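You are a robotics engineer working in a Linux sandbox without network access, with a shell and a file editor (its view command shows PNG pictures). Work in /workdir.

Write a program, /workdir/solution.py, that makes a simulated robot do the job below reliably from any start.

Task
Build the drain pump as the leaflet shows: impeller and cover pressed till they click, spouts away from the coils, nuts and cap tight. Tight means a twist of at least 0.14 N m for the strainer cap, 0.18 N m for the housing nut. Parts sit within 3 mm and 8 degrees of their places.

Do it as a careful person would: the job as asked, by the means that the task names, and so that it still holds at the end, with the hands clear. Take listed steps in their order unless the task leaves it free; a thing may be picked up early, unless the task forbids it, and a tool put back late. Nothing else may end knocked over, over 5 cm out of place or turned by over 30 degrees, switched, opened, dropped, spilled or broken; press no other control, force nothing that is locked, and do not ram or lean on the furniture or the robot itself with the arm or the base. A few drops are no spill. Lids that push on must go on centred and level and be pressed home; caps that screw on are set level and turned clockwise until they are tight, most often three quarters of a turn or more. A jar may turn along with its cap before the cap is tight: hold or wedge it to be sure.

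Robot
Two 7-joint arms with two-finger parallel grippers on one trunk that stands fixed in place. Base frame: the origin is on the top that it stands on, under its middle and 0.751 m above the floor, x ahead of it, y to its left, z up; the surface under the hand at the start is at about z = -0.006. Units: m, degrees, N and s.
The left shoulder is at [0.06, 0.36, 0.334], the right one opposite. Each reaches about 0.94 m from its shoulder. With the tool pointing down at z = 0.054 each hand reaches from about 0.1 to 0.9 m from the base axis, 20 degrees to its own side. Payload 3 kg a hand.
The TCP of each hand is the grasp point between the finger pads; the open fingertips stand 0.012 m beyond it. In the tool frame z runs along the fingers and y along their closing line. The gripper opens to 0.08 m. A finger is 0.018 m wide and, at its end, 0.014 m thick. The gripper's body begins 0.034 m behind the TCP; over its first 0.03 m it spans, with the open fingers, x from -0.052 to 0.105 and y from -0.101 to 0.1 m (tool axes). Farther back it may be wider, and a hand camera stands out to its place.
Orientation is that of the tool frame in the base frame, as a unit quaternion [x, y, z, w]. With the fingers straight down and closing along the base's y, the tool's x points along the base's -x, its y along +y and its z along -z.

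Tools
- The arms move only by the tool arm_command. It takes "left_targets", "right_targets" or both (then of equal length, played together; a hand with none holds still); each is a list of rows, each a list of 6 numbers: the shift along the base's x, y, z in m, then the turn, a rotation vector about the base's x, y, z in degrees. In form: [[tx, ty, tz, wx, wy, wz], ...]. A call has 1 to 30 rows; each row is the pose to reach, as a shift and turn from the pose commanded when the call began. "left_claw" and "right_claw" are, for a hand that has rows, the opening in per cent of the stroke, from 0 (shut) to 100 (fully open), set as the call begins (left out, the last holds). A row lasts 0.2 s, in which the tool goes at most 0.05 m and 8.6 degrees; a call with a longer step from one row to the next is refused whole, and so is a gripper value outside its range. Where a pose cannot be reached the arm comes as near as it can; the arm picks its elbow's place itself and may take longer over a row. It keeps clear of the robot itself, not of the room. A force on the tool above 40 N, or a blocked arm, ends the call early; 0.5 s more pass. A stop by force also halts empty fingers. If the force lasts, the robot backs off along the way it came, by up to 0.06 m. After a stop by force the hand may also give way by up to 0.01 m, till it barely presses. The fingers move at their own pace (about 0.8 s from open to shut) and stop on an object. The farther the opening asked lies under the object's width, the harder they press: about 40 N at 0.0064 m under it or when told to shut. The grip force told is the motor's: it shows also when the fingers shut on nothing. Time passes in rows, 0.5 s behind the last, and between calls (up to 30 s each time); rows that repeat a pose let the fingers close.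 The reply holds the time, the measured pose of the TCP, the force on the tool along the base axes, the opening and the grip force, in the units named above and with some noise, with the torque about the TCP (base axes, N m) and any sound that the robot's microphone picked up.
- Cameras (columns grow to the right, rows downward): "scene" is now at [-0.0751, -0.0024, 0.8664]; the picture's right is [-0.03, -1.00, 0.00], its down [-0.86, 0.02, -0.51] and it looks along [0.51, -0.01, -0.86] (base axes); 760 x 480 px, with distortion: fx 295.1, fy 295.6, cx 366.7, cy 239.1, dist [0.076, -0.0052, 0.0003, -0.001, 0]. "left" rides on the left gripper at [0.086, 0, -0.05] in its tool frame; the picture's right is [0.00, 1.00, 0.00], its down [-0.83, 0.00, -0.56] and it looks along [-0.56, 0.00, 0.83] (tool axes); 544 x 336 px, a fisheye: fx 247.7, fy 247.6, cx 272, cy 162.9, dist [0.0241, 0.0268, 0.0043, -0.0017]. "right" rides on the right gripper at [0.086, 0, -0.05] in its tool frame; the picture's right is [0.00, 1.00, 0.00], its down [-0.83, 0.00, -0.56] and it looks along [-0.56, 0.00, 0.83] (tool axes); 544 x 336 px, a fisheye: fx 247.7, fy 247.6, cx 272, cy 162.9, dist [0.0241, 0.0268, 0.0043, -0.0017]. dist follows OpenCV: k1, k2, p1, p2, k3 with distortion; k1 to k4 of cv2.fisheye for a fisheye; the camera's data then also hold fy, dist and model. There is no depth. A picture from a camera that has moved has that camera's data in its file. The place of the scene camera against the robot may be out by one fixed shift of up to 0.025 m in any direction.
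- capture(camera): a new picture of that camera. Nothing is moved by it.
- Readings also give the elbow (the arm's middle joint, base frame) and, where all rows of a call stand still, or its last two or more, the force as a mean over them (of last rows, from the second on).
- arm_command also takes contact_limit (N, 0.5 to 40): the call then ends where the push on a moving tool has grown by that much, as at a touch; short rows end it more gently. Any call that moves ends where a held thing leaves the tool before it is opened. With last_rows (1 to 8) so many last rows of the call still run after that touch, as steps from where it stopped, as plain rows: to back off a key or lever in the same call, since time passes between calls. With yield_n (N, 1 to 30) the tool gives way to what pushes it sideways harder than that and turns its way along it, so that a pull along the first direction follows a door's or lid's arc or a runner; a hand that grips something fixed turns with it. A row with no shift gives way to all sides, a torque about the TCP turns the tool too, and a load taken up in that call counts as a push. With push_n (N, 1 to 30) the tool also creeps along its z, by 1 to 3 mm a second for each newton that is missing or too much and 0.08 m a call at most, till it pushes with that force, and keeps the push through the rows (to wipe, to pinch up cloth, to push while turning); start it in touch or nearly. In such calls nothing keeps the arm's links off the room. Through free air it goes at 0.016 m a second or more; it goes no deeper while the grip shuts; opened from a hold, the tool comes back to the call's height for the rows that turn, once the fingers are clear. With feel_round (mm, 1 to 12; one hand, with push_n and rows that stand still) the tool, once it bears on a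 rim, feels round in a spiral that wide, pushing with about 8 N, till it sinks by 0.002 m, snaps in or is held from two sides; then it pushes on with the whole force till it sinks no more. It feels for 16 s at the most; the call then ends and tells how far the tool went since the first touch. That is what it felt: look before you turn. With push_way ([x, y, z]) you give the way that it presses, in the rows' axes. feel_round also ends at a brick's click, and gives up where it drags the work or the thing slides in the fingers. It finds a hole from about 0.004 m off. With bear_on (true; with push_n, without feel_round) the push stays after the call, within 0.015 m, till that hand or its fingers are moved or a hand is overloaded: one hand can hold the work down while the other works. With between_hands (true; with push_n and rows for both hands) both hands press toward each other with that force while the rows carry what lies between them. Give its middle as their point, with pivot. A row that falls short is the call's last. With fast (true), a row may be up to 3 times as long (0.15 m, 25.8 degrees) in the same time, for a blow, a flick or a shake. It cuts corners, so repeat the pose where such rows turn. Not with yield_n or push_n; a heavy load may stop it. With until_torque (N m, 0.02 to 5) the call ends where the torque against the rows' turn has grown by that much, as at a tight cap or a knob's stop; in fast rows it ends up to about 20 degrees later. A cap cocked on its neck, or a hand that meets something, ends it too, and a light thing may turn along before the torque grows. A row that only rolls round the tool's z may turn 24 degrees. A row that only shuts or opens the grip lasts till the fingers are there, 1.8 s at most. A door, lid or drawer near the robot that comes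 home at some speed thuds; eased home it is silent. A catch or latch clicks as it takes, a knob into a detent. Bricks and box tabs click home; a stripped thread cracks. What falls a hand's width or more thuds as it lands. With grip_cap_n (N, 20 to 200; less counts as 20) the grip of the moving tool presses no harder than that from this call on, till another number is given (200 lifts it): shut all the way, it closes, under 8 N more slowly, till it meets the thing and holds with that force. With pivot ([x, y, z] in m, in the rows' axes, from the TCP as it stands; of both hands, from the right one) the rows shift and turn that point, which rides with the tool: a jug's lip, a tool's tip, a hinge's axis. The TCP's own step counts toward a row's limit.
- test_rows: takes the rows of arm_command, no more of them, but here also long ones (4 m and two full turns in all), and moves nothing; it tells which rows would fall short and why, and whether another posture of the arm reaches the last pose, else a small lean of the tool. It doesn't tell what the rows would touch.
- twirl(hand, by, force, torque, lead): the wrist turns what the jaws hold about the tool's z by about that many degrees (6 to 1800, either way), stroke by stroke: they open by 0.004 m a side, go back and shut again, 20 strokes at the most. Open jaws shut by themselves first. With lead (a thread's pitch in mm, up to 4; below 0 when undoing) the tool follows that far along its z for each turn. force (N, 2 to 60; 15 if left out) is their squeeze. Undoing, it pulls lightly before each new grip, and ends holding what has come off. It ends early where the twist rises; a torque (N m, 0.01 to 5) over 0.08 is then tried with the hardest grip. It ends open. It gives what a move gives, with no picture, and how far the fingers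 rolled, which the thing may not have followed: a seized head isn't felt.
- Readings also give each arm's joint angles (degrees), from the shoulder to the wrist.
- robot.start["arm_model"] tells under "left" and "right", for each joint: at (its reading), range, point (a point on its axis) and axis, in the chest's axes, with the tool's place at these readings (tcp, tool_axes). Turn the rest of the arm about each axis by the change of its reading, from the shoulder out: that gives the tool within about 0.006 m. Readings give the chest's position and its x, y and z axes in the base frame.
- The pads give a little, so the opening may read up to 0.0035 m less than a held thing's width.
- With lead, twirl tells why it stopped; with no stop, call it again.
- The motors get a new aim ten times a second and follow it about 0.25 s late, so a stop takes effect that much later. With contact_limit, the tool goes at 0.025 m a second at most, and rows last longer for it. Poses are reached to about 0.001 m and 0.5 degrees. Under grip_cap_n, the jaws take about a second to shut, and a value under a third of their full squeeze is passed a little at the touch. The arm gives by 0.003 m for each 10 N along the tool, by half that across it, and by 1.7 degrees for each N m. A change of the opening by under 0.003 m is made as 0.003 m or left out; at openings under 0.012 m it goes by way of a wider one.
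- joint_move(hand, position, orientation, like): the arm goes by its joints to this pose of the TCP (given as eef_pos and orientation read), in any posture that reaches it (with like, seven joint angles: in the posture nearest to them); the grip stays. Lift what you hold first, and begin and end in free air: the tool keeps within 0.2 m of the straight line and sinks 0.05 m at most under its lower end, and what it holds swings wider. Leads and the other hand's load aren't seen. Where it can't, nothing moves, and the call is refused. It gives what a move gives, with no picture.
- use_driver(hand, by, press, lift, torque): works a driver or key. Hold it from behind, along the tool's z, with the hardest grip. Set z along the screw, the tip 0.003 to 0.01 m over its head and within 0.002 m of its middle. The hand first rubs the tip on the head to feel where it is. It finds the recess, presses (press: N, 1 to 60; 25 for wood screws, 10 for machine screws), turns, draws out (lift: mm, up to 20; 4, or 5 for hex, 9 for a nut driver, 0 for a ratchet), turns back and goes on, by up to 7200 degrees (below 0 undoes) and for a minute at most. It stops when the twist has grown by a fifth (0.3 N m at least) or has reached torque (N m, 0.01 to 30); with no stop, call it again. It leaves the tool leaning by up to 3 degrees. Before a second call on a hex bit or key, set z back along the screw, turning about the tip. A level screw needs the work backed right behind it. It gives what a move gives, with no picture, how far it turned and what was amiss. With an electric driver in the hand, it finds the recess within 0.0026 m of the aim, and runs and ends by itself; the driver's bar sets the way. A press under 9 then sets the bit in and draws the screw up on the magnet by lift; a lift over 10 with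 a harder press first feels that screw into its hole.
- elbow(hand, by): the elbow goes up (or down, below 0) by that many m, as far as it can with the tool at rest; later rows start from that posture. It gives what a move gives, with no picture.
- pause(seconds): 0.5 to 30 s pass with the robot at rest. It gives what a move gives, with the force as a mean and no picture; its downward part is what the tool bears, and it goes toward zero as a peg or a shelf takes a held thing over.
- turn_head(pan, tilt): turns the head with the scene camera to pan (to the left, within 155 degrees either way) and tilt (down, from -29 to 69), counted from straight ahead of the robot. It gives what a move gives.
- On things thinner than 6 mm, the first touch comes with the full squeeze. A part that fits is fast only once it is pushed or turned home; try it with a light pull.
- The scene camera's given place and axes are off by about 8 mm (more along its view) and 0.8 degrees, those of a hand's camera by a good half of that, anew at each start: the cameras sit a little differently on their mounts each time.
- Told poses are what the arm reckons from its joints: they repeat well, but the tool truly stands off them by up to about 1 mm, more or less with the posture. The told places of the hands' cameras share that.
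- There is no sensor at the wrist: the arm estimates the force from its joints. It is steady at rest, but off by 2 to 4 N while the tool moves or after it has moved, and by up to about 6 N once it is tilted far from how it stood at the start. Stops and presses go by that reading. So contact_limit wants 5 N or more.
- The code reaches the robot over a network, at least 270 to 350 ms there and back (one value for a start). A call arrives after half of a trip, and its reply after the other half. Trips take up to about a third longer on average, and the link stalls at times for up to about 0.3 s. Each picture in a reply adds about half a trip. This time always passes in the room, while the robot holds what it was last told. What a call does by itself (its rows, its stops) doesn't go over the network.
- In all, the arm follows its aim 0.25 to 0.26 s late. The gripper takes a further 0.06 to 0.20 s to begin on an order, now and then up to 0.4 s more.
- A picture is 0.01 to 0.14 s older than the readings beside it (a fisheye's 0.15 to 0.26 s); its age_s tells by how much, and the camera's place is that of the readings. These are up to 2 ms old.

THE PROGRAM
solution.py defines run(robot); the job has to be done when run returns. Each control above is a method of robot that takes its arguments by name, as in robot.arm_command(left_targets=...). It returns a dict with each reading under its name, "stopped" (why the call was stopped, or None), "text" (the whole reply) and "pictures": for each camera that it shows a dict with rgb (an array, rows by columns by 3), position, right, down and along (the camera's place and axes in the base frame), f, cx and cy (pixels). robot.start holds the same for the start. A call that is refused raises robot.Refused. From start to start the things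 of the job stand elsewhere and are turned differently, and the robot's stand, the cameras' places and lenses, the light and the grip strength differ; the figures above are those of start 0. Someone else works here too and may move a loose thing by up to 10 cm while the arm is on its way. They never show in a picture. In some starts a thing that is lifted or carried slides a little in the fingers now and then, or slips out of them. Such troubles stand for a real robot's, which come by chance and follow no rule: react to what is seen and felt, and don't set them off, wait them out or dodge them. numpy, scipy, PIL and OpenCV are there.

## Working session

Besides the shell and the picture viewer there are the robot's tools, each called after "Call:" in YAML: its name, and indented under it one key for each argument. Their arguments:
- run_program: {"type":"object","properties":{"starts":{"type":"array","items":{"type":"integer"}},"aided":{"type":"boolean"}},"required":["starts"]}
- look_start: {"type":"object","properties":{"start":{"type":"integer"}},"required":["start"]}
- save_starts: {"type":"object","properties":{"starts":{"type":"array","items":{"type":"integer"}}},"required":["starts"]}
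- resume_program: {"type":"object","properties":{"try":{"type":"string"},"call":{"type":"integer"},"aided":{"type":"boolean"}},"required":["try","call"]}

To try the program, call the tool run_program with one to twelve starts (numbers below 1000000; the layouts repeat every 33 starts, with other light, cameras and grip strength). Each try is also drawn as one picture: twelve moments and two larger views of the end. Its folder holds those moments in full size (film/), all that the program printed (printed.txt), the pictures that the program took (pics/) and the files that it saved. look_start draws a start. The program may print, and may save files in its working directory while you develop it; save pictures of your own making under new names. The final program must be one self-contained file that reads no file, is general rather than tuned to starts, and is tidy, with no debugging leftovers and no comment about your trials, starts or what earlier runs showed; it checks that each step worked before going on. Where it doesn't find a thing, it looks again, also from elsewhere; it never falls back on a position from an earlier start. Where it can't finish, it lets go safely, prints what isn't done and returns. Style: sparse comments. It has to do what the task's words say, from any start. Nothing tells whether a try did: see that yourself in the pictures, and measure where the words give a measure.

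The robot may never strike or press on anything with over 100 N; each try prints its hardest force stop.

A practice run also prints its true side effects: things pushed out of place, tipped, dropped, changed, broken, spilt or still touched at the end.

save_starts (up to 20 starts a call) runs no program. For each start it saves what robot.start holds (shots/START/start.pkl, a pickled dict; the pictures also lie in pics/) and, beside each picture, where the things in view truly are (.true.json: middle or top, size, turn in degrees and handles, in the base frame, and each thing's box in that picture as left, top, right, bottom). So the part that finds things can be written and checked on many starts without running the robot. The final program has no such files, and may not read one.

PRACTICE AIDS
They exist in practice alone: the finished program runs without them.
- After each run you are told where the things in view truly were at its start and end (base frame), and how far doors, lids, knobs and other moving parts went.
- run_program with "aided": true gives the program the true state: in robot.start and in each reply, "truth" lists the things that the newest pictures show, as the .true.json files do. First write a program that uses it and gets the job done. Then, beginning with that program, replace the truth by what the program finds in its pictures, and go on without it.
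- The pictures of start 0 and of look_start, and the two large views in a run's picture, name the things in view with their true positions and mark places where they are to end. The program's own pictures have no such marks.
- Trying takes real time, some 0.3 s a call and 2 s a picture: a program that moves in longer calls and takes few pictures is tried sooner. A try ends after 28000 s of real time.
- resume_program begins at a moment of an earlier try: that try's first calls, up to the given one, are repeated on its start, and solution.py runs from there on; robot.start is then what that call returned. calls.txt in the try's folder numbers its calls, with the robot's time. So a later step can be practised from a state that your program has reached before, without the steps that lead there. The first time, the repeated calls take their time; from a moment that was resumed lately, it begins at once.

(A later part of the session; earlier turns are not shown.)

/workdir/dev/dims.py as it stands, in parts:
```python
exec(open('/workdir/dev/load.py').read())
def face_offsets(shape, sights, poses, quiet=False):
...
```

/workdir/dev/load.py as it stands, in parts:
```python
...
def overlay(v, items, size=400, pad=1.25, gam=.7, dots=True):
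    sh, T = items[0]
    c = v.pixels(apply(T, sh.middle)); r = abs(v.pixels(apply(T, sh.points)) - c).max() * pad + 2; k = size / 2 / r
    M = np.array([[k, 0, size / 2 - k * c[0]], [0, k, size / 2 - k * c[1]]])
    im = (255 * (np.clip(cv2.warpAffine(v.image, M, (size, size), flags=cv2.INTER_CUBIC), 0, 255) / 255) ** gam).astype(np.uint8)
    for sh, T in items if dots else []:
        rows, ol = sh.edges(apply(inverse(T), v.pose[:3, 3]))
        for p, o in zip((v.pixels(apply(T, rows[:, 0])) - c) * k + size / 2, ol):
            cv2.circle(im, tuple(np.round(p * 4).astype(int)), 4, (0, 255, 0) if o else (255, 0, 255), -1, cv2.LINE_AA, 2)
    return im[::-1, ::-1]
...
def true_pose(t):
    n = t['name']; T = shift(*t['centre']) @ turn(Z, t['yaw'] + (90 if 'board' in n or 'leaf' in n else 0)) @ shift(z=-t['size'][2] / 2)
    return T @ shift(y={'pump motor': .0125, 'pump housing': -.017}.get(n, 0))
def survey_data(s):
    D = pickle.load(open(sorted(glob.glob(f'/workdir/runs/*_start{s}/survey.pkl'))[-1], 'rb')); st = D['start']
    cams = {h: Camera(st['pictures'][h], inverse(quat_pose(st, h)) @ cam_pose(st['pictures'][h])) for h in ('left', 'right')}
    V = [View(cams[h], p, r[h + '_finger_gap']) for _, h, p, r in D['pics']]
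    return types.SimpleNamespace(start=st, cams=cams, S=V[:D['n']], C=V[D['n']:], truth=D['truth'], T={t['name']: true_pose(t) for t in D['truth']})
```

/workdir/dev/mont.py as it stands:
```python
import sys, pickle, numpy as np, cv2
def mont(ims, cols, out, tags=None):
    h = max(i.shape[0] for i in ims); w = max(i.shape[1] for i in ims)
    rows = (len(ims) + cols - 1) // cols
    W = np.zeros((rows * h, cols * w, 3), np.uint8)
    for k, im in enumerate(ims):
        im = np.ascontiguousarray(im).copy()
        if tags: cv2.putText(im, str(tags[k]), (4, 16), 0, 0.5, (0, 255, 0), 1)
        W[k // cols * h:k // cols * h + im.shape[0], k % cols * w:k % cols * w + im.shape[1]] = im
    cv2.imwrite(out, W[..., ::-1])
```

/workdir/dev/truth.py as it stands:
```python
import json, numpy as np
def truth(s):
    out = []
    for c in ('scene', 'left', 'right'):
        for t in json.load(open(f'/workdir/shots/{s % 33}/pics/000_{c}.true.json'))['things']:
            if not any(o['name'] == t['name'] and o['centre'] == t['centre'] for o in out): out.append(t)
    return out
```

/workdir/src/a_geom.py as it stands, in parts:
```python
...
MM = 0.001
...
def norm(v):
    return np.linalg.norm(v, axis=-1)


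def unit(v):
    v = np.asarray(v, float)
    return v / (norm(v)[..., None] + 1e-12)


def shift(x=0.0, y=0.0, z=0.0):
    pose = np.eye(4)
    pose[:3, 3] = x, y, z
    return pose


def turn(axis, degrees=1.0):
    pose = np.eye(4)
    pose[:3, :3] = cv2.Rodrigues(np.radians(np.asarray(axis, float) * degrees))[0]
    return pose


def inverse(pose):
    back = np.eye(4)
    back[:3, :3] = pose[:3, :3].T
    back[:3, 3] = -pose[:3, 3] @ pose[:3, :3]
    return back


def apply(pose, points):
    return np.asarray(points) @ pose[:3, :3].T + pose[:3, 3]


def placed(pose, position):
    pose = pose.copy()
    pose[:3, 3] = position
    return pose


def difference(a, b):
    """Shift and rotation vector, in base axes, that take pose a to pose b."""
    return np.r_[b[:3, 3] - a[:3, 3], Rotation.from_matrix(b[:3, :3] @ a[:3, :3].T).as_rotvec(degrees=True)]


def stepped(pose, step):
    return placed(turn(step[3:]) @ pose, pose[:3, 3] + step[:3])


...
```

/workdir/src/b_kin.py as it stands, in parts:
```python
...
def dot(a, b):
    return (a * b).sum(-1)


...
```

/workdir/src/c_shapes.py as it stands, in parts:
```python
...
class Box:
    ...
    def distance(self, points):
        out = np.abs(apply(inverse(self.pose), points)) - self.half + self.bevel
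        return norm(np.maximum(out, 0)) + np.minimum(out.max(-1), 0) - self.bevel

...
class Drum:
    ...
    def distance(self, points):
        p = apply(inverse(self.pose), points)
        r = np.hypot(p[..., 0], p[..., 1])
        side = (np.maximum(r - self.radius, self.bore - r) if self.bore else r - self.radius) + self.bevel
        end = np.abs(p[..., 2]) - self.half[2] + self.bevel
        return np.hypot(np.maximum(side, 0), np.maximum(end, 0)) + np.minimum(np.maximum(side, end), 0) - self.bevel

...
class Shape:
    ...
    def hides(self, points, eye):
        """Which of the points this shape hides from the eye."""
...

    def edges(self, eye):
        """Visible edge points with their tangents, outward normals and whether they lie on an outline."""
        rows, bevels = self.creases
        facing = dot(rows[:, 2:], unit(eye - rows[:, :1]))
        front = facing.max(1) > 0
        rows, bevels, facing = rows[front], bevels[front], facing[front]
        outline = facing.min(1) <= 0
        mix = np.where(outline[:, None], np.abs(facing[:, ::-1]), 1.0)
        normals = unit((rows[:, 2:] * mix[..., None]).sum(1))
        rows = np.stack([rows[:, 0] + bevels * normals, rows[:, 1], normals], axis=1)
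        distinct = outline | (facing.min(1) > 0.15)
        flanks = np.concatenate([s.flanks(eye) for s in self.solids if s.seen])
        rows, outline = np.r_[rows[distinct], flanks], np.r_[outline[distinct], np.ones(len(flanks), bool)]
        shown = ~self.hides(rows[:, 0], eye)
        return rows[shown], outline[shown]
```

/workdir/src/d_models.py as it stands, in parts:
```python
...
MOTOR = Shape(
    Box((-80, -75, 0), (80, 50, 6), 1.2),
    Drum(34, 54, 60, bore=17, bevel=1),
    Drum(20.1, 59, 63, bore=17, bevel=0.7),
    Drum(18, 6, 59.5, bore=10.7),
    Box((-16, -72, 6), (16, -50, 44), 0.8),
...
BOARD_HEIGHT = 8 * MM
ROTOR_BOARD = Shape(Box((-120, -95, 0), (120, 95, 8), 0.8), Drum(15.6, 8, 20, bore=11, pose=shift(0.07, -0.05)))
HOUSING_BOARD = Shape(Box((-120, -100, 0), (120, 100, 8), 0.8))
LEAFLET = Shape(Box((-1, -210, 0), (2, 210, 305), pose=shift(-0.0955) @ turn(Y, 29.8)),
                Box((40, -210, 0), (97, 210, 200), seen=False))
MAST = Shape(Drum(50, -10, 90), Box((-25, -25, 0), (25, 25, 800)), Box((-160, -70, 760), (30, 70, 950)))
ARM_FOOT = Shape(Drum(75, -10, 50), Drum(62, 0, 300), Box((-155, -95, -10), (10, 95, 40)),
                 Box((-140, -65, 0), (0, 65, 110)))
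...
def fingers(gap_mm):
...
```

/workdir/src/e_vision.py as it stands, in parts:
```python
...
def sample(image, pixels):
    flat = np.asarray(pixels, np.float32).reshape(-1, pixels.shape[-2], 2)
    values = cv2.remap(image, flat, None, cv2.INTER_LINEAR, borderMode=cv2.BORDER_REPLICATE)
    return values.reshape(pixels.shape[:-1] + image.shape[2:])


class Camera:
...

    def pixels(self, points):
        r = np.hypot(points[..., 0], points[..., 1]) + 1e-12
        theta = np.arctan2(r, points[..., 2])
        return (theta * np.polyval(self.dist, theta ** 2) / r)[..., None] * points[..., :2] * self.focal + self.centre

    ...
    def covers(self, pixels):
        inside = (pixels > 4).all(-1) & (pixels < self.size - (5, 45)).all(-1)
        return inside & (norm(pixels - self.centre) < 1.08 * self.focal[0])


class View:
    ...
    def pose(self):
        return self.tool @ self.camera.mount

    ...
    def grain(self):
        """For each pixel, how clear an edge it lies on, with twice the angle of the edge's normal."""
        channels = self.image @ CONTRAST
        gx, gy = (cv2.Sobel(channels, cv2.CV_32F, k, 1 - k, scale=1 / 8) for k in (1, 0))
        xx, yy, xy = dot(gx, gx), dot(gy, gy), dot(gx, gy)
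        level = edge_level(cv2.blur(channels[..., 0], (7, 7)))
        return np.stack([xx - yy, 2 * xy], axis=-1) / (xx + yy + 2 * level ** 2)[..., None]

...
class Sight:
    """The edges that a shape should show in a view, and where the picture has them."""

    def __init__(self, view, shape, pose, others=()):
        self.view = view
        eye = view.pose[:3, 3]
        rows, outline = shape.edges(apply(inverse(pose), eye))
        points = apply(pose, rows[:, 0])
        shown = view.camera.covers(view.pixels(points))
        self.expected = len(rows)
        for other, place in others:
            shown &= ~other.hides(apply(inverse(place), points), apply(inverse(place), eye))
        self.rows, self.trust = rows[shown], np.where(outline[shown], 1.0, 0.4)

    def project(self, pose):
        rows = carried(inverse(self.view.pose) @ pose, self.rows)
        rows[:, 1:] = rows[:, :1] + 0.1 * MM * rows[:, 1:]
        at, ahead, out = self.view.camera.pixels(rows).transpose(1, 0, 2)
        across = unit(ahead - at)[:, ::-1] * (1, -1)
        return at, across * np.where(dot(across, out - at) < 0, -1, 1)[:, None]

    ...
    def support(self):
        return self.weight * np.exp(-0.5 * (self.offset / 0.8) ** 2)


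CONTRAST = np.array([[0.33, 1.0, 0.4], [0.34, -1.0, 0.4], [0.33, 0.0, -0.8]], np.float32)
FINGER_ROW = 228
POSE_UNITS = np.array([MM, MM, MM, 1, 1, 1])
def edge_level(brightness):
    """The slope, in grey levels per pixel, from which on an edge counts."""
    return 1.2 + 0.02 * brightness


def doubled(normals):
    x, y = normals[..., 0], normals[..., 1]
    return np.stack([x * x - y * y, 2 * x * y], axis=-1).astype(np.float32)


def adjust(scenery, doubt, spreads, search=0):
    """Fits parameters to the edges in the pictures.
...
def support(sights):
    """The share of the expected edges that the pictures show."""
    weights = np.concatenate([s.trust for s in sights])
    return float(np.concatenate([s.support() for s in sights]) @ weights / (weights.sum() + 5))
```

View /workdir/v/a.png

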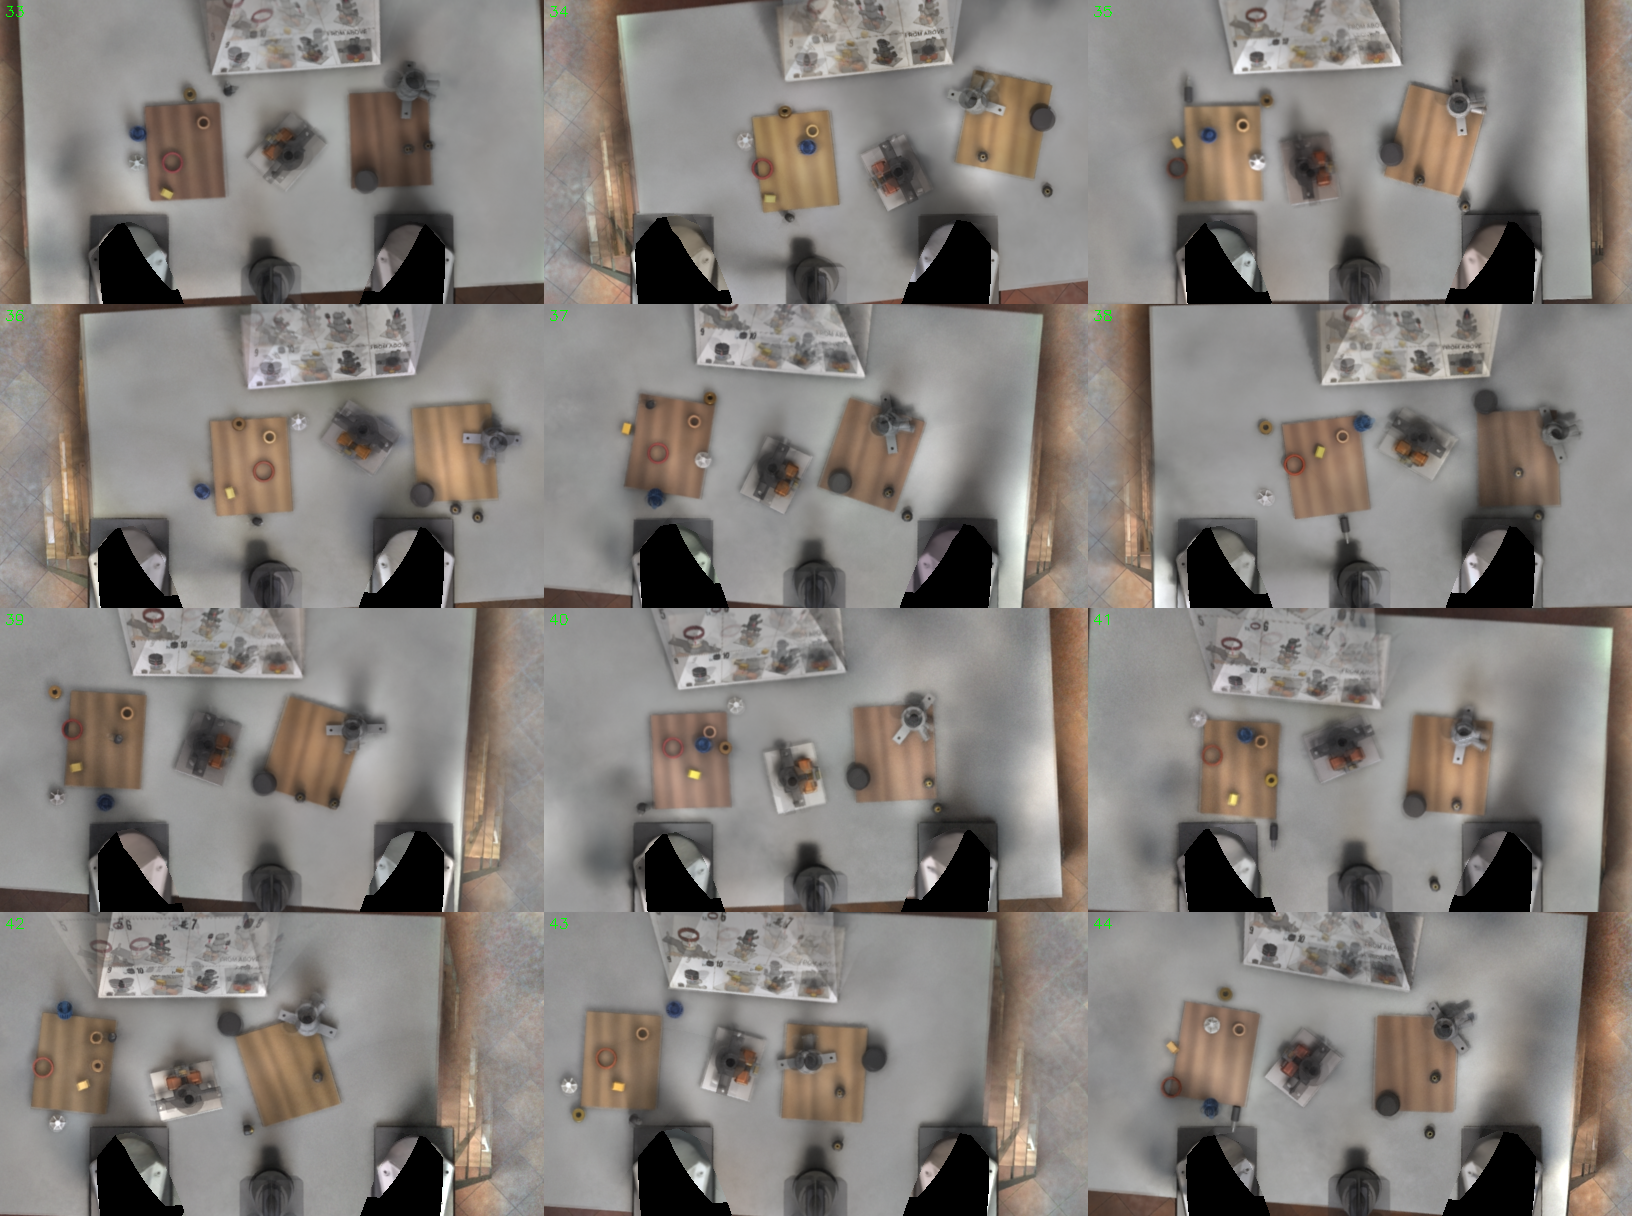

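```bash
cd /workdir && cat > src/f_search.py <<'E'
# ---------------------------------------------------------------- finding things

TONES = np.array([[1 / 3, 1, 0.5], [1 / 3, 0, -1], [1 / 3, -1, 0.5]], np.float32)
TONE_SPREAD = np.array([0.35, 0.2, 0.1])


class Mosaic:
    """The table from above, pieced together from views, as brightness, warmth and redness against the bare top."""

    STEP = 2.5 * MM

    def __init__(self, views, height):
        rows, columns = np.mgrid[-0.06:0.7:self.STEP, -0.78:0.78:self.STEP]
        self.points = np.stack([rows, columns, np.full_like(rows, height)], axis=-1)
        total, weights = 0, 1e-9
        for view in views:
            pixels = view.pixels(self.points)
            weight = unit(view.pose[:3, 3] - self.points)[..., 2] ** 12 * view.camera.covers(pixels)
            weight *= np.clip(np.minimum(pixels[..., 1], FINGER_ROW - pixels[..., 1]) / 30, 0, 1)
            total, weights = total + weight[..., None] * np.log(sample(view.image, pixels) + 4), weights + weight
        self.seen = weights > 2e-3
        nearest = ndimage.distance_transform_edt(~self.seen, return_distances=False, return_indices=True)
        tone = (total / weights[..., None] @ TONES)[tuple(nearest)].astype(np.float32)
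        bare = [ndimage.percentile_filter(tone[4::8, 4::8, k], share, 15) for k, share in enumerate((65, 20, 50))]
        self.tone = tone - cv2.resize(cv2.blur(np.dstack(bare), (3, 3)), tone.shape[1::-1])

    def smooth(self, image, width):
        return cv2.GaussianBlur(np.asarray(image, np.float32), (0, 0), width / self.STEP)

    def peaks(self, score, apart, count):
        score, found = np.where(self.seen, score, 0), []
        while len(found) < count and score.max() > 0:
            found.append(np.unravel_index(score.argmax(), score.shape))
            score[norm(self.points - self.points[found[-1]]) < apart] = 0
        return found

    def spots(self, tone, radius, allowed, count):
        """The likeliest places of a thing of some tone and size."""
        likeness = np.exp(-0.5 * norm((self.tone - tone) / TONE_SPREAD) ** 2)
        detail = norm((self.tone - self.smooth(self.tone, 4 * MM)) / TONE_SPREAD)
        likeness *= np.clip(self.smooth(detail, 0.4 * radius) / 0.15, 0, 1) ** 2
        score = self.smooth(likeness, 0.6 * radius) - self.smooth(likeness, 1.5 * radius)
        return [self.points[at] for at in self.peaks(score * allowed, 1.2 * radius, count)]

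    def oblongs(self, image, half, rim, yaws, count):
        """Poses of the rectangles that stand out most from a rim round them."""
        reach = int((norm(half) + max(rim)) / self.STEP)
        grid = np.moveaxis(np.mgrid[-reach:reach + 1, -reach:reach + 1], 0, -1) * self.STEP
        scores = []
        for yaw in yaws:
            out = np.abs(grid @ turn(Z, yaw)[:2, :2]) - half
            inside, around = (out < 0).all(-1), (out < rim).all(-1) & (out >= 0).any(-1)
            scores.append(cv2.filter2D(image.astype(np.float32), -1, inside / inside.sum() - around / around.sum()))
        scores = np.dstack(scores)
        return [placed(turn(Z, yaws[scores[at].argmax()]), self.points[at])
                for at in self.peaks(scores.max(-1), max(1.5 * min(half), 0.03), count)]


def best_views(views, point, count):
    """The views that have a point nearest and clear of the fingers."""
    clear = [view for view in views
             if view.camera.covers(pixel := view.pixels(point)) and 15 < pixel[1] < FINGER_ROW]
    return sorted(clear, key=lambda view: norm(view.pose[:3, 3] - point))[:count]


def screens(view, others):
    return [(fingers(round(view.gap / MM)), view.tool), *others]


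def sweep(views, shape, pose, moves, others=()):
    """The best of some shifts of a pose, and how much of the pictures' edges the shape explains there."""
    middle, score = apply(pose, shape.middle), np.zeros(len(moves))
    for view in views:
        sight = Sight(view, shape, pose, others, most=300)
        if len(sight.rows):
            at, across = sight.project(pose)
            grain = sample(view.grain, (view.pixels(middle + moves) - view.pixels(middle))[:, None] + at)
            score += grain.reshape(len(moves), -1) @ (doubled(across) * sight.trust[:, None]).ravel()
            score -= 0.25 * sight.trust.sum()
    return score.max(), shift(*moves[score.argmax()]) @ pose


def refine(views, shape, pose, doubt, others=(), search=0):
    """Fits a pose, turning about the shape's middle; returns its support, the pose and the sights."""
    about = shift(*shape.middle)

    def moved(x):
        return stepped(pose @ about, x * POSE_UNITS) @ inverse(about)

    x, sights, _ = adjust(lambda x: [(view, shape, moved(x), screens(view, others)) for view in views],
                          doubt, (3, 2, 2, 1.5, 1, 1, 1), search)
    return support(sights), moved(x), sights


def identify(views, shape, attitudes, spot, radius, others=()):
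    """The best pose of a shape that rests in one of some attitudes near a spot on the table, and its support."""
    span = np.arange(-radius, radius + MM, 2 * MM)
    moves = np.array(list(itertools.product(span, span, np.linspace(0, BOARD_HEIGHT, 3))))
    trials = []
    for attitude in attitudes:
        foot = np.r_[apply(attitude, shape.middle)[:2], apply(attitude, shape.points)[:, 2].min()]
        trials.append(sweep(views, shape, shift(*(spot - foot)) @ attitude, moves, others))
    trials.sort(key=lambda trial: -trial[0])
    return max((refine(views, shape, pose, (3, 3, 2, 5, 5, 5), others)[:2] for _, pose in trials[:3]),
               key=lambda fit: fit[0])


E
python3 - <<'E'
p='/workdir/src/e_vision.py'; s=open(p).read()
s=s.replace('''    def __init__(self, view, shape, pose, others=()):
        self.view = view
        eye = view.pose[:3, 3]
        rows, outline = shape.edges(apply(inverse(pose), eye))
        points = apply(pose, rows[:, 0])
        shown = view.camera.covers(view.pixels(points))
        self.expected = len(rows)
        for other, place in others:
            shown &= ~other.hides(apply(inverse(place), points), apply(inverse(place), eye))
        self.rows, self.trust = rows[shown], np.where(outline[shown], 1.0, 0.4)
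''','''    def __init__(self, view, shape, pose, others=(), most=2000):
        self.view = view
        eye = view.pose[:3, 3]
        rows, trust = shape.edges(apply(inverse(pose), eye), most)
        points = apply(pose, rows[:, 0])
        shown = view.camera.covers(view.pixels(points))
        for other, place in others:
            shown &= ~other.hides(apply(inverse(place), points), apply(inverse(place), eye))
        self.rows, self.trust = rows[shown], trust[shown]
''')
open(p,'w').write(s)
p='/workdir/src/c_shapes.py'; s=open(p).read()
s=s.replace('''    def edges(self, eye):
        """Visible edge points with their tangents, outward normals and whether they lie on an outline."""''','''    def edges(self, eye, most):
        """Visible edge points with their tangents and outward normals, and how much each counts."""''')
s=s.replace('''        rows, outline = np.r_[rows[distinct], flanks], np.r_[outline[distinct], np.ones(len(flanks), bool)]
        shown = ~self.hides(rows[:, 0], eye)
        return rows[shown], outline[shown]
''','''        rows, trust = np.r_[rows[distinct], flanks], np.r_[0.4 + 0.6 * outline[distinct], np.ones(len(flanks))]
        rows, trust = rows[::len(rows) // most + 1], trust[::len(rows) // most + 1] * (len(rows) // most + 1)
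        shown = ~self.hides(rows[:, 0], eye)
        return rows[shown], (trust * norm(np.cross(rows[:, 1], unit(eye - rows[:, 0]))))[shown]
''')
open(p,'w').write(s)
p='/workdir/dev/load.py'; s=open(p).read()
s=s.replace("rows, ol = sh.edges(apply(inverse(T), v.pose[:3, 3]))","rows, ol = sh.edges(apply(inverse(T), v.pose[:3, 3]), 2000); ol = ol > .4")
open(p,'w').write(s)
E
cat > /tmp/a.py <<'E'
exec(open('/workdir/dev/load.py').read())
np.set_printoptions(precision=1)
for s in range(33,45):
    D=survey_data(s); t0=time.time()
    m=Mosaic(D.S,-.002)
    L=m.tone[...,0]; L=np.clip(L-m.smooth(L,.015),-.15,.15)
    c=m.oblongs(L,np.array([.006,.21]),(.012,.02),np.arange(-20,21,1.),3)
    T=D.T['pump leaflet']; out=[]
    for P in c:
        P=P@shift(.0955); V=sorted(D.S,key=lambda v:norm(v.pose[:3,3]-P[:3,3]))[:6]
        sp,P2,_=refine(V,LEAFLET,P,(10,20,2,.01,.01,2),search=6); out.append((round(sp,2),(difference(T,P)/POSE_UNITS)[[0,1,5]],(difference(T,P2)/POSE_UNITS)[[0,1,5]]))
    print(s,'leaf',*out[0],[o[0] for o in out[1:]],round(time.time()-t0,1),end=' '); t0=time.time()
    leaf=c[0]
    m=Mosaic(D.S,.035); ok=(apply(inverse(leaf),m.points)[...,0]<-.03)&(m.points[...,0]>.12)
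    T=D.T['pump motor']; out=[]
    for p in m.spots((-.95,.06,.02),.045,ok,2):
        V=best_views(D.S,p,1); sp,P=identify(V,MOTOR,[turn(Z,a) for a in range(0,360,6)],np.r_[p[:2],-.008],.03)
        out.append((round(sp,2),apply(inverse(T),p)[:2]/MM,(difference(T,P)/POSE_UNITS)))
    print('motor',*out[0],[o[0] for o in out[1:]],round(time.time()-t0,1))
E
python3 /tmp/a.py
```

```text
33 leaf 0.71 [7.8 3.7 0. ] [ 4.8  1.5 -0.8] [0.45, 0.44] 1.3 motor 0.7 [-10.5 -10.3] [ 1.   3.4  1.4 -0.5 -0.8 -0.5] [0.23] 2.8
34 leaf 0.58 [8.  1.5 0. ] [0.7 1.  0.3] [0.6, 0.37] 1.2 motor 0.74 [-1.3  6.5] [ 0.8 -0.2 -3.8 -0.4  0.6  0.6] [0.2] 2.7
35 leaf 0.75 [ 4.9 -0.   0. ] [0.7 0.5 0.2] [0.47, 0.44] 1.2 motor 0.68 [18.9 -1.8] [-1.4  0.1 -0.2  0.3  0.6  0. ] [0.26] 2.9
36 leaf 0.62 [3.6 4.8 0. ] [0.6 2.1 0.2] [0.55, 0.41] 1.2 motor 0.65 [6.7 1.7] [ 1.6  2.6 -4.4  1.3 -2.1  0.2] [0.27] 2.9
37 leaf 0.41 [-550.7  573.3    0. ] [-554.7  574.3   -0.5] [0.69, 0.38] 1.3 Traceback (most recent call last):
  File "/tmp/a.py", line 19, in <module>
    print('motor',*out[0],[o[0] for o in out[1:]],round(time.time()-t0,1))
                   ~~~^^^
IndexError: list index out of range
```

```bash
cd /workdir && python3 - <<'E'
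s=open('/tmp/a.py').read()
s=s.replace("L=np.clip(L-m.smooth(L,.015),-.15,.15)","L=np.clip(np.gradient(L,axis=0),-.05,.05)*(m.points[...,0]>.3)").replace("[.006,.21]),(.012,.02)","[.004,.21]),(.03,.03)")
open('/tmp/a.py','w').write(s)
E
python3 /tmp/a.py
```

```text
33 leaf 0.71 [ 2.8 -1.3  0. ] [ 4.8  1.5 -0.8] [0.49, 0.47] 1.3 motor 0.7 [-10.5 -10.3] [ 1.   3.4  1.4 -0.5 -0.8 -0.5] [0.23] 2.9
34 leaf 0.58 [ 3.  -3.5  0. ] [0.7 1.  0.3] [0.42, 0.36] 1.2 motor 0.74 [-1.3  6.5] [ 0.8 -0.2 -3.8 -0.4  0.6  0.6] [0.2] 2.8
35 leaf 0.75 [-2.6  2.5  0. ] [0.7 0.5 0.2] [0.51, 0.44] 1.2 motor 0.68 [18.9 -1.8] [-1.4  0.1 -0.2  0.3  0.6  0. ] [0.26] 2.8
36 leaf 0.62 [-1.4  4.8  0. ] [0.6 2.1 0.2] [0.46, 0.39] 1.2 motor 0.65 [6.7 1.7] [ 1.6  2.6 -4.4  1.3 -2.1  0.2] [0.27] 2.9
37 leaf 0.69 [ 4.1 11.7 -1. ] [ 3.   3.8 -0.3] [0.45, 0.52] 1.2 motor 0.32 [ 255.1 -200.2] [ 110.9 -267.9   -6.6   -1.1   -2.4   55.9] [0.24] 2.7
38 leaf 0.66 [ -0.6 -16.5   0. ] [-0.1 -2.7 -0.7] [0.5, 0.38] 1.3 motor 0.64 [-7.4  1.7] [-1.8 -2.4 -2.4 -1.6  0.8 -1.1] [0.34] 2.6
39 leaf 0.75 [ 1.  -8.2  0. ] [ 2.8 -3.4  0.2] [0.49, 0.45] 1.3 motor 0.7 [-15.3  -0.3] [ 0.6 -4.4 -2.7 -0.4  0.3 -0.3] [0.57] 2.8
40 leaf 0.78 [ 0.1 -0.7 -1. ] [ 6.6 -0.9  0.1] [0.55, 0.52] 1.2 motor 0.62 [16.  -3.4] [ 3.9 -3.9 -2.2  0.8 -0.3  0.2] [0.33] 2.8
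41 leaf 0.57 [-1.9  3.7  1. ] [-2.3  2.   0.4] [0.43, 0.34] 1.4 motor 0.24 [-436.8  -79.2] [-236.9  388.3    3.6    3.3   -1.1 -165.7] [0.66] 3.5
42 leaf 0.7 [-2. -4. -1.] [-2.  -2.2 -0.7] [0.42, 0.47] 1.4 motor 0.35 [206.1  44.6] [-52.8 206.2   1.4   1.9  -6.5 110.1] [0.34] 3.0
43 leaf 0.56 [-3.7  1.8  1. ] [-5.1 -2.6 -0.1] [0.47, 0.4] 1.4 motor 0.66 [11.9 -1.3] [-4.1 -0.9  7.  -0.8  1.  -0.4] [0.24] 3.2
44 leaf 0.58 [3.5 0.4 0. ] [-1.2 -1.   0.6] [0.42, 0.41] 1.4 motor 0.72 [-20.3  -1.1] [-1.4 -3.   4.9  1.5  0.9 -0.1] [0.25] 3.0
```

```bash
cd /workdir && python3 - <<'E'
p='/workdir/src/f_search.py'; s=open(p).read()
s=s.replace('''    def spots(self, tone, radius, allowed, count):
        """The likeliest places of a thing of some tone and size."""
        likeness = np.exp(-0.5 * norm((self.tone - tone) / TONE_SPREAD) ** 2)
        detail = norm((self.tone - self.smooth(self.tone, 4 * MM)) / TONE_SPREAD)
        likeness *= np.clip(self.smooth(detail, 0.4 * radius) / 0.15, 0, 1) ** 2
''','''    def likeness(self, tone):
        return np.exp(-0.5 * norm((self.tone - tone) / TONE_SPREAD) ** 2)

    def spots(self, tone, radius, allowed, count):
        """The likeliest places of a thing of some tone and size."""
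        detail = norm((self.tone - self.smooth(self.tone, 4 * MM)) / TONE_SPREAD)
        likeness = self.likeness(tone) * np.clip(self.smooth(detail, 0.4 * radius) / 0.15, 0, 1) ** 2
''')
open(p,'w').write(s)
E
cat > /tmp/a.py <<'E'
exec(open('/workdir/dev/load.py').read())
np.set_printoptions(precision=2)
cal=pickle.load(open('/tmp/cal.pkl','rb'))
TN={'pump housing':((-.6,0,0),.035),'strainer cap':((-.85,.02,.02),.028),'blue strainer':((-.95,-.58,.06),.018),'red pump seal':((-.6,.7,.24),.026),'yellow terminal cover':((.08,.75,-.24),.012),'white impeller':((.15,.02,0),.02),'brass bearing':((-.5,.68,-.12),.016),'magnet rotor':((-1,0,.02),.012),'housing nut':((-.95,.15,0),.012)}
for s in range(33,45):
    D=survey_data(s); t0=time.time()
    m=Mosaic(D.S,.035); T=D.T['pump motor']; loc=apply(inverse(T),m.points)
    k=(abs(abs(loc[...,0])-.024)<.012)&(abs(loc[...,1]+.04)<.01)
    sc=m.smooth(m.likeness((-.7,.75,.1)),.025)*m.smooth(m.likeness((-1,.05,0)),.025)
    pk=m.peaks(sc,.06,2); print(s,np.median(m.tone[k],0),loc[pk[0]][:2]/MM,round(sc[pk[1]]/sc[pk[0]],2),end=' ')
    for h,cam in D.cams.items(): cam.mount=cal[s,h][0]
    z=T[2,3]; m=Mosaic(D.S,z+.008)
    B=m.oblongs(np.clip(m.tone[...,1],0,.3),np.array([.12,.097]),(.02,.02),np.arange(-90,90,3.),3)
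    for P in B:
        P[2,3]=z; V=best_views(D.S,P[:3,3],4)
        f=[(*refine(V,sh,P@turn(Z,a),(5,5,.01,.01,.01,3))[:2],n) for n,sh,a in (('rotor board',ROTOR_BOARD,0),('rotor board',ROTOR_BOARD,180),('housing board',HOUSING_BOARD,0))] if V else [(0,P,'rotor board')]
        b=max(f,key=lambda x:x[0]); print([round(x[0],2) for x in f],(difference(D.T[b[2]],b[1])/POSE_UNITS)[[0,1,5]].round(1) if b[0]>.35 else '',end=' ')
    print(round(time.time()-t0,1))
    m=Mosaic(D.S,z+.018); ok=apply(inverse(D.T['pump leaflet']),m.points)[...,0]<-.1
    for sh,P in ((MOTOR,T),(MAST,np.eye(4)),(ARM_FOOT,shift(.06,.36)),(ARM_FOOT,shift(.06,-.36))): ok&=sh.distance(apply(inverse(P),m.points-(0,0,.014)))>.005
    for n,(tone,r) in TN.items():
        sp=m.spots(tone,r,ok,15)
        for t in D.truth:
            if t['name']==n:
                c=true_pose(t)[:2,3]; d=norm(np.array(sp)[:,:2]-c); print('   ',n.split()[-1],d.argmin(),round(d.min()*1000),end=''); ok&=norm(m.points[...,:2]-c)>max(t['size'][:2])/2+.005
    print()
E
python3 /tmp/a.py
```

```text
33 [-0.84  0.76  0.04] [ -5.15 -35.53] 0.49 [0.76, 0.68, 0.59] [-0.6  1.4  0.4] [0.46, 0.44, 0.65] [-0.2  0.9  0.1] [0.31, 0.3, 0.35] [ 102.8 -494.3    1. ] 2.1
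    housing 0 15    cap 1 13    strainer 0 2    seal 0 15    cover 0 3    impeller 0 5    bearing 0 4    rotor 0 1    nut 0 7    nut 1 5
34 [-0.55  0.66  0.15] [ -0.97 -27.04] 0.42 [0.8, 0.71, 0.67] [-1.1 -1.   0.5] [0.45, 0.49, 0.65] [1.8 0.3 0.6] [0.17, 0.16, 0.15]  1.9
    housing 0 19    cap 0 5    strainer 0 1    seal 2 17    cover 0 1    impeller 0 1    bearing 0 12    rotor 1 5    nut 1 8    nut 11 6
35 [-0.86  0.96  0.15] [ 19.54 -29.77] 0.53 [0.48, 0.47, 0.63] [-0.9  2.8  0.6] [0.7, 0.62, 0.59] [ 0.6 -0.3 -0.3] [0.33, 0.34, 0.39] [ -26.  -481.5   17.2] 1.9
    housing 0 22    cap 3 5    strainer 0 1    seal 0 19    cover 0 1    impeller 0 4    bearing 0 2    rotor 4 9    nut 1 7    nut 2 15
36 [-0.78  0.95 -0.05] [ -0.75 -27.48] 0.68 [0.8, 0.74, 0.6] [-1.3  1.  -0.5] [0.51, 0.51, 0.68] [ 0.4  0.9 -0.4] [0.18, 0.18, 0.17]  1.9
    housing 0 9    cap 4 6    strainer 0 2    seal 0 14    cover 0 1    impeller 0 6    bearing 0 5    rotor 0 2    nut 1 10    nut 0 10
37 [-0.67  0.88 -0.01] [  8.59 -25.55] 0.51 [0.77, 0.68, 0.64] [-0.1 -0.8 -0.1] [0.47, 0.4, 0.65] [ 0.2 -0.5  0.1] [0.12, 0.12, 0.11]  1.8
    housing 0 15    cap 0 6    strainer 0 2    seal 0 13    cover 0 1    impeller 0 5    bearing 0 4    rotor 0 3    nut 2 7    nut 0 9
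38 [-0.57  1.01 -0.03] [ -4.37 -22.71] 0.84 [0.76, 0.66, 0.63] [-1.  -0.9  0.3] [0.49, 0.49, 0.65] [-0.4 -0.2 -0.4] [0.24, 0.23, 0.26]  1.9
    housing 4 16    cap 0 10    strainer 0 6    seal 0 12    cover 0 3    impeller 0 4    bearing 0 1    rotor 3 9    nut 4 9    nut 6 21
39 [-0.97  0.87  0.07] [ -4.72 -31.05] 0.51 [0.71, 0.67, 0.65] [-0.8  1.3  0.4] [0.51, 0.48, 0.66] [-0.4 -0.6 -0.4] [0.19, 0.2, 0.18]  1.9
    housing 0 5    cap 2 3    strainer 0 4    seal 0 16    cover 0 1    impeller 1 7    bearing 0 4    rotor 2 2    nut 0 5    nut 1 6
40 [-0.24  0.85 -0.01] [-349.62  -42.11] 0.98 [0.72, 0.61, 0.58] [0.9 1.2 0.5] [0.5, 0.48, 0.67] [0.6 0.9 0.5] [0.13, 0.11, 0.13]  1.8
    housing 0 23    cap 0 3    strainer 0 0    seal 0 16    cover 0 2    impeller 0 6    bearing 0 3    rotor 0 3    nut 3 10    nut 13 17
41 [-0.53  0.68  0.13] [ -7.19 -23.62] 0.57 [0.55, 0.49, 0.44] [-1.2  0.1  1.6] [0.46, 0.45, 0.65] [ 0.7 -0.1 -0.1] [0.37, 0.38, 0.39] [ 356.9 1005.8    2.5] 2.0
    housing 0 30    cap 1 11    strainer 0 1    seal 0 13    cover 0 4    impeller 0 4    bearing 1 11    rotor 10 5    nut 0 13    nut 1 10
42 [-0.46  0.77  0.09] [ -9.   -31.46] 0.63 [0.64, 0.54, 0.55] [ 0.7 -0.3 -0.1] [0.53, 0.53, 0.72] [0.2 0.2 0.4] [0.29, 0.3, 0.31]  1.8
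    housing 0 34    cap 6 17    strainer 0 4    seal 0 11    cover 0 2    impeller 0 5    bearing 3 6    rotor 0 2    nut 2 10    nut 3 6
43 [-0.72  0.8   0.06] [ 13.96 -26.7 ] 0.37 [0.7, 0.59, 0.56] [ 0.6 -0.8 -0.7] [0.47, 0.46, 0.69] [-0.4 -0.2 -0.6] [0.18, 0.17, 0.18]  1.9
    housing 0 7    cap 0 7    strainer 0 1    seal 0 11    cover 0 2    impeller 0 7    bearing 0 2    rotor 0 8    nut 4 10    nut 2 8
44 [-0.61  0.63  0.19] [-11.28 -28.93] 0.93 [0.72, 0.63, 0.54] [-0.1  0.2  0.1] [0.47, 0.47, 0.62] [ 0.5 -0.6 -0.4] [0.15, 0.15, 0.12]  1.8
    housing 3 20    cap 0 4    strainer 0 5    seal 0 15    cover 0 1    impeller 0 5    bearing 0 4    rotor 1 15    nut 0 10    nut 1 9
```

```bash
cd /workdir && python3 - <<'E'
p='/workdir/src/f_search.py'; s=open(p).read()
a=s.index('    def likeness(self'); b=s.index('    def oblongs')
s=s[:a]+'''    def spots(self, tone, radius, allowed, count):
        """The likeliest places of a thing of some tone and size: it has sharp edges all round, unlike a shadow."""
        grain = oriented(self.tone / TONE_SPREAD, 0.2)
        outline = self.mean(norm(grain), radius + 4 * MM) - norm(self.mean(grain, radius + 4 * MM))
        likeness = np.exp(-0.5 * norm((self.tone - tone) / TONE_SPREAD) ** 2)
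        standing_out = self.mean(norm(grain), radius + 4 * MM) - 0.7 * self.mean(norm(grain), radius + 16 * MM)
        score = outline * np.maximum(standing_out, 0) * self.mean(likeness, radius) * allowed
        return [self.points[at] for at in self.peaks(score, radius + 0.012, count)]

'''+s[b:]
s=s.replace('''    def smooth(self, image, width):
        return cv2.GaussianBlur(np.asarray(image, np.float32), (0, 0), width / self.STEP)
''','''    def grid(self, radius):
        reach = int(radius / self.STEP)
        return np.moveaxis(np.mgrid[-reach:reach + 1, -reach:reach + 1], 0, -1) * self.STEP

    def mean(self, image, radius):
        disc = norm(self.grid(radius)) <= radius
        return cv2.filter2D(image.astype(np.float32), -1, disc / disc.sum())
''')
s=s.replace('''        reach = int((norm(half) + max(rim)) / self.STEP)
        grid = np.moveaxis(np.mgrid[-reach:reach + 1, -reach:reach + 1], 0, -1) * self.STEP
        scores = []
''','''        grid, scores = self.grid(norm(half) + rim), []
''')
s=s.replace("TONE_SPREAD = np.array([0.35, 0.2, 0.1])","TONE_SPREAD = np.array([0.35, 0.2, 0.1], np.float32)")
open(p,'w').write(s)
p='/workdir/src/e_vision.py'; s=open(p).read()
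a=s.index('        """For each pixel, how clear'); b=s.index('    def pixels(self, points):\n        return self.camera')
s=s[:a]+'''        channels = self.image @ CONTRAST
        return oriented(channels, edge_level(cv2.blur(channels[..., 0], (7, 7))))

'''+s[b:]
s=s.replace('''def doubled(''','''def oriented(channels, level):
    """For each pixel, how clear an edge it lies on, with twice the angle of the edge's normal."""
    gx, gy = (cv2.Sobel(channels, cv2.CV_32F, k, 1 - k, scale=1 / 8) for k in (1, 0))
    xx, yy, xy = dot(gx, gx), dot(gy, gy), dot(gx, gy)
    return np.stack([xx - yy, 2 * xy], axis=-1) / (xx + yy + 2 * level ** 2)[..., None]


def doubled(''')
open(p,'w').write(s)
E
cat > /tmp/a.py <<'E'
exec(open('/workdir/dev/load.py').read())
np.set_printoptions(precision=2)
cal=pickle.load(open('/tmp/cal.pkl','rb')); ims=[]
TN={'pump housing':((-.6,0,0),.04),'blue strainer':((-.95,-.58,.06),.018),'red pump seal':((-.6,.7,.24),.026),'strainer cap':((-.85,.02,.02),.028),'yellow terminal cover':((.08,.75,-.24),.013),'white impeller':((.15,.02,0),.02),'brass bearing':((-.5,.68,-.12),.016),'magnet rotor':((-1,0,.02),.014),'housing nut':((-.95,.15,0),.0125)}
for s in range(33,45):
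    D=survey_data(s); t0=time.time()
    m=Mosaic(D.S,.035); T=D.T['pump motor']
    ok=(apply(inverse(D.T['pump leaflet']),m.points)[...,0]<-.1)
    sp=m.spots((-.7,.8,.06),.042,ok,5); d=norm(apply(inverse(T),sp)[:,:2]-(0,-.04)); print(s,'motor',d.argmin(),round(d.min()*1000),end='')
    for h,cam in D.cams.items(): cam.mount=cal[s,h][0]
    z=T[2,3]
    m=Mosaic(D.S,z+.018); ims.append(np.dstack([(norm(oriented(m.tone/TONE_SPREAD,.2))*255).astype(np.uint8)[::-1,::-1]]*3))
    for sh,P in ((MOTOR,T),(MAST,np.eye(4)),(ARM_FOOT,shift(.06,.36)),(ARM_FOOT,shift(.06,-.36))): ok&=sh.distance(apply(inverse(P),m.points-(0,0,.014)))>.005
    ok&=norm(apply(inverse(D.T['rotor board']),m.points)[...,:2]-(.07,-.05))>.016
    for n,(tone,r) in TN.items():
        sp=m.spots(tone,r,ok,15)
        for t in D.truth:
            if t['name']==n:
                c=true_pose(t)[:2,3]; d=norm(np.array(sp)[:,:2]-c); print('   ',n.split()[-1],d.argmin(),round(d.min()*1000),end=''); ok&=norm(m.points[...,:2]-c)>max(t['size'][:2])/2+.005
    print()
mont(ims[3:9],2,'v/a.png')
E
python3 /tmp/a.py
```

```text
33 motor 0 1    housing 0 13    strainer 0 2    seal 0 2    cap 6 12    cover 0 3    impeller 1 13    bearing 0 4    rotor 0 1    nut 1 1    nut 0 1
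34 motor 0 6    housing 0 6    strainer 0 1    seal 0 2    cap 1 18    cover 0 8    impeller 1 5    bearing 0 2    rotor 1 4    nut 0 0    nut 1 2
35 motor 0 3    housing 0 22    strainer 0 1    seal 0 1    cap 9 3    cover 0 2    impeller 0 3    bearing 0 2    rotor 14 164    nut 0 1    nut 1 2
36 motor 0 4    housing 0 7    strainer 0 2    seal 0 1    cap 4 2    cover 0 1    impeller 0 4    bearing 0 3    rotor 1 2    nut 0 3    nut 1 3
37 motor 0 8    housing 5 22    strainer 0 6    seal 0 3    cap 2 1    cover 0 1    impeller 0 3    bearing 0 2    rotor 1 3    nut 1 1    nut 0 1
38 motor 1 6    housing 13 24    strainer 0 9    seal 0 1    cap 11 23    cover 0 2    impeller 1 4    bearing 0 1    rotor 13 7    nut 1 1    nut 0 4
39 motor 0 1    housing 1 14    strainer 0 2    seal 0 1    cap 2 4    cover 0 1    impeller 0 4    bearing 0 4    rotor 1 2    nut 0 3    nut 1 1
40 motor 0 2    housing 0 21    strainer 0 0    seal 0 2    cap 4 22    cover 0 2    impeller 2 2    bearing 0 1    rotor 0 1    nut 1 4    nut 0 3
41 motor 0 9    housing 7 23    strainer 0 1    seal 0 1    cap 1 22    cover 0 2    impeller 1 13    bearing 0 2    rotor 9 7    nut 0 13    nut 1 8
42 motor 0 7    housing 0 10    strainer 0 11    seal 0 1    cap 10 26    cover 0 3    impeller 0 2    bearing 0 3    rotor 1 2    nut 1 2    nut 0 1
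43 motor 0 4    housing 0 6    strainer 0 1    seal 0 3    cap 9 7    cover 0 2    impeller 0 4    bearing 0 2    rotor 1 1    nut 0 2    nut 1 2
44 motor 1 6    housing 0 5    strainer 0 5    seal 0 1    cap 3 12    cover 0 2    impeller 0 2    bearing 0 4    rotor 3 25    nut 0 1    nut 1 1
```

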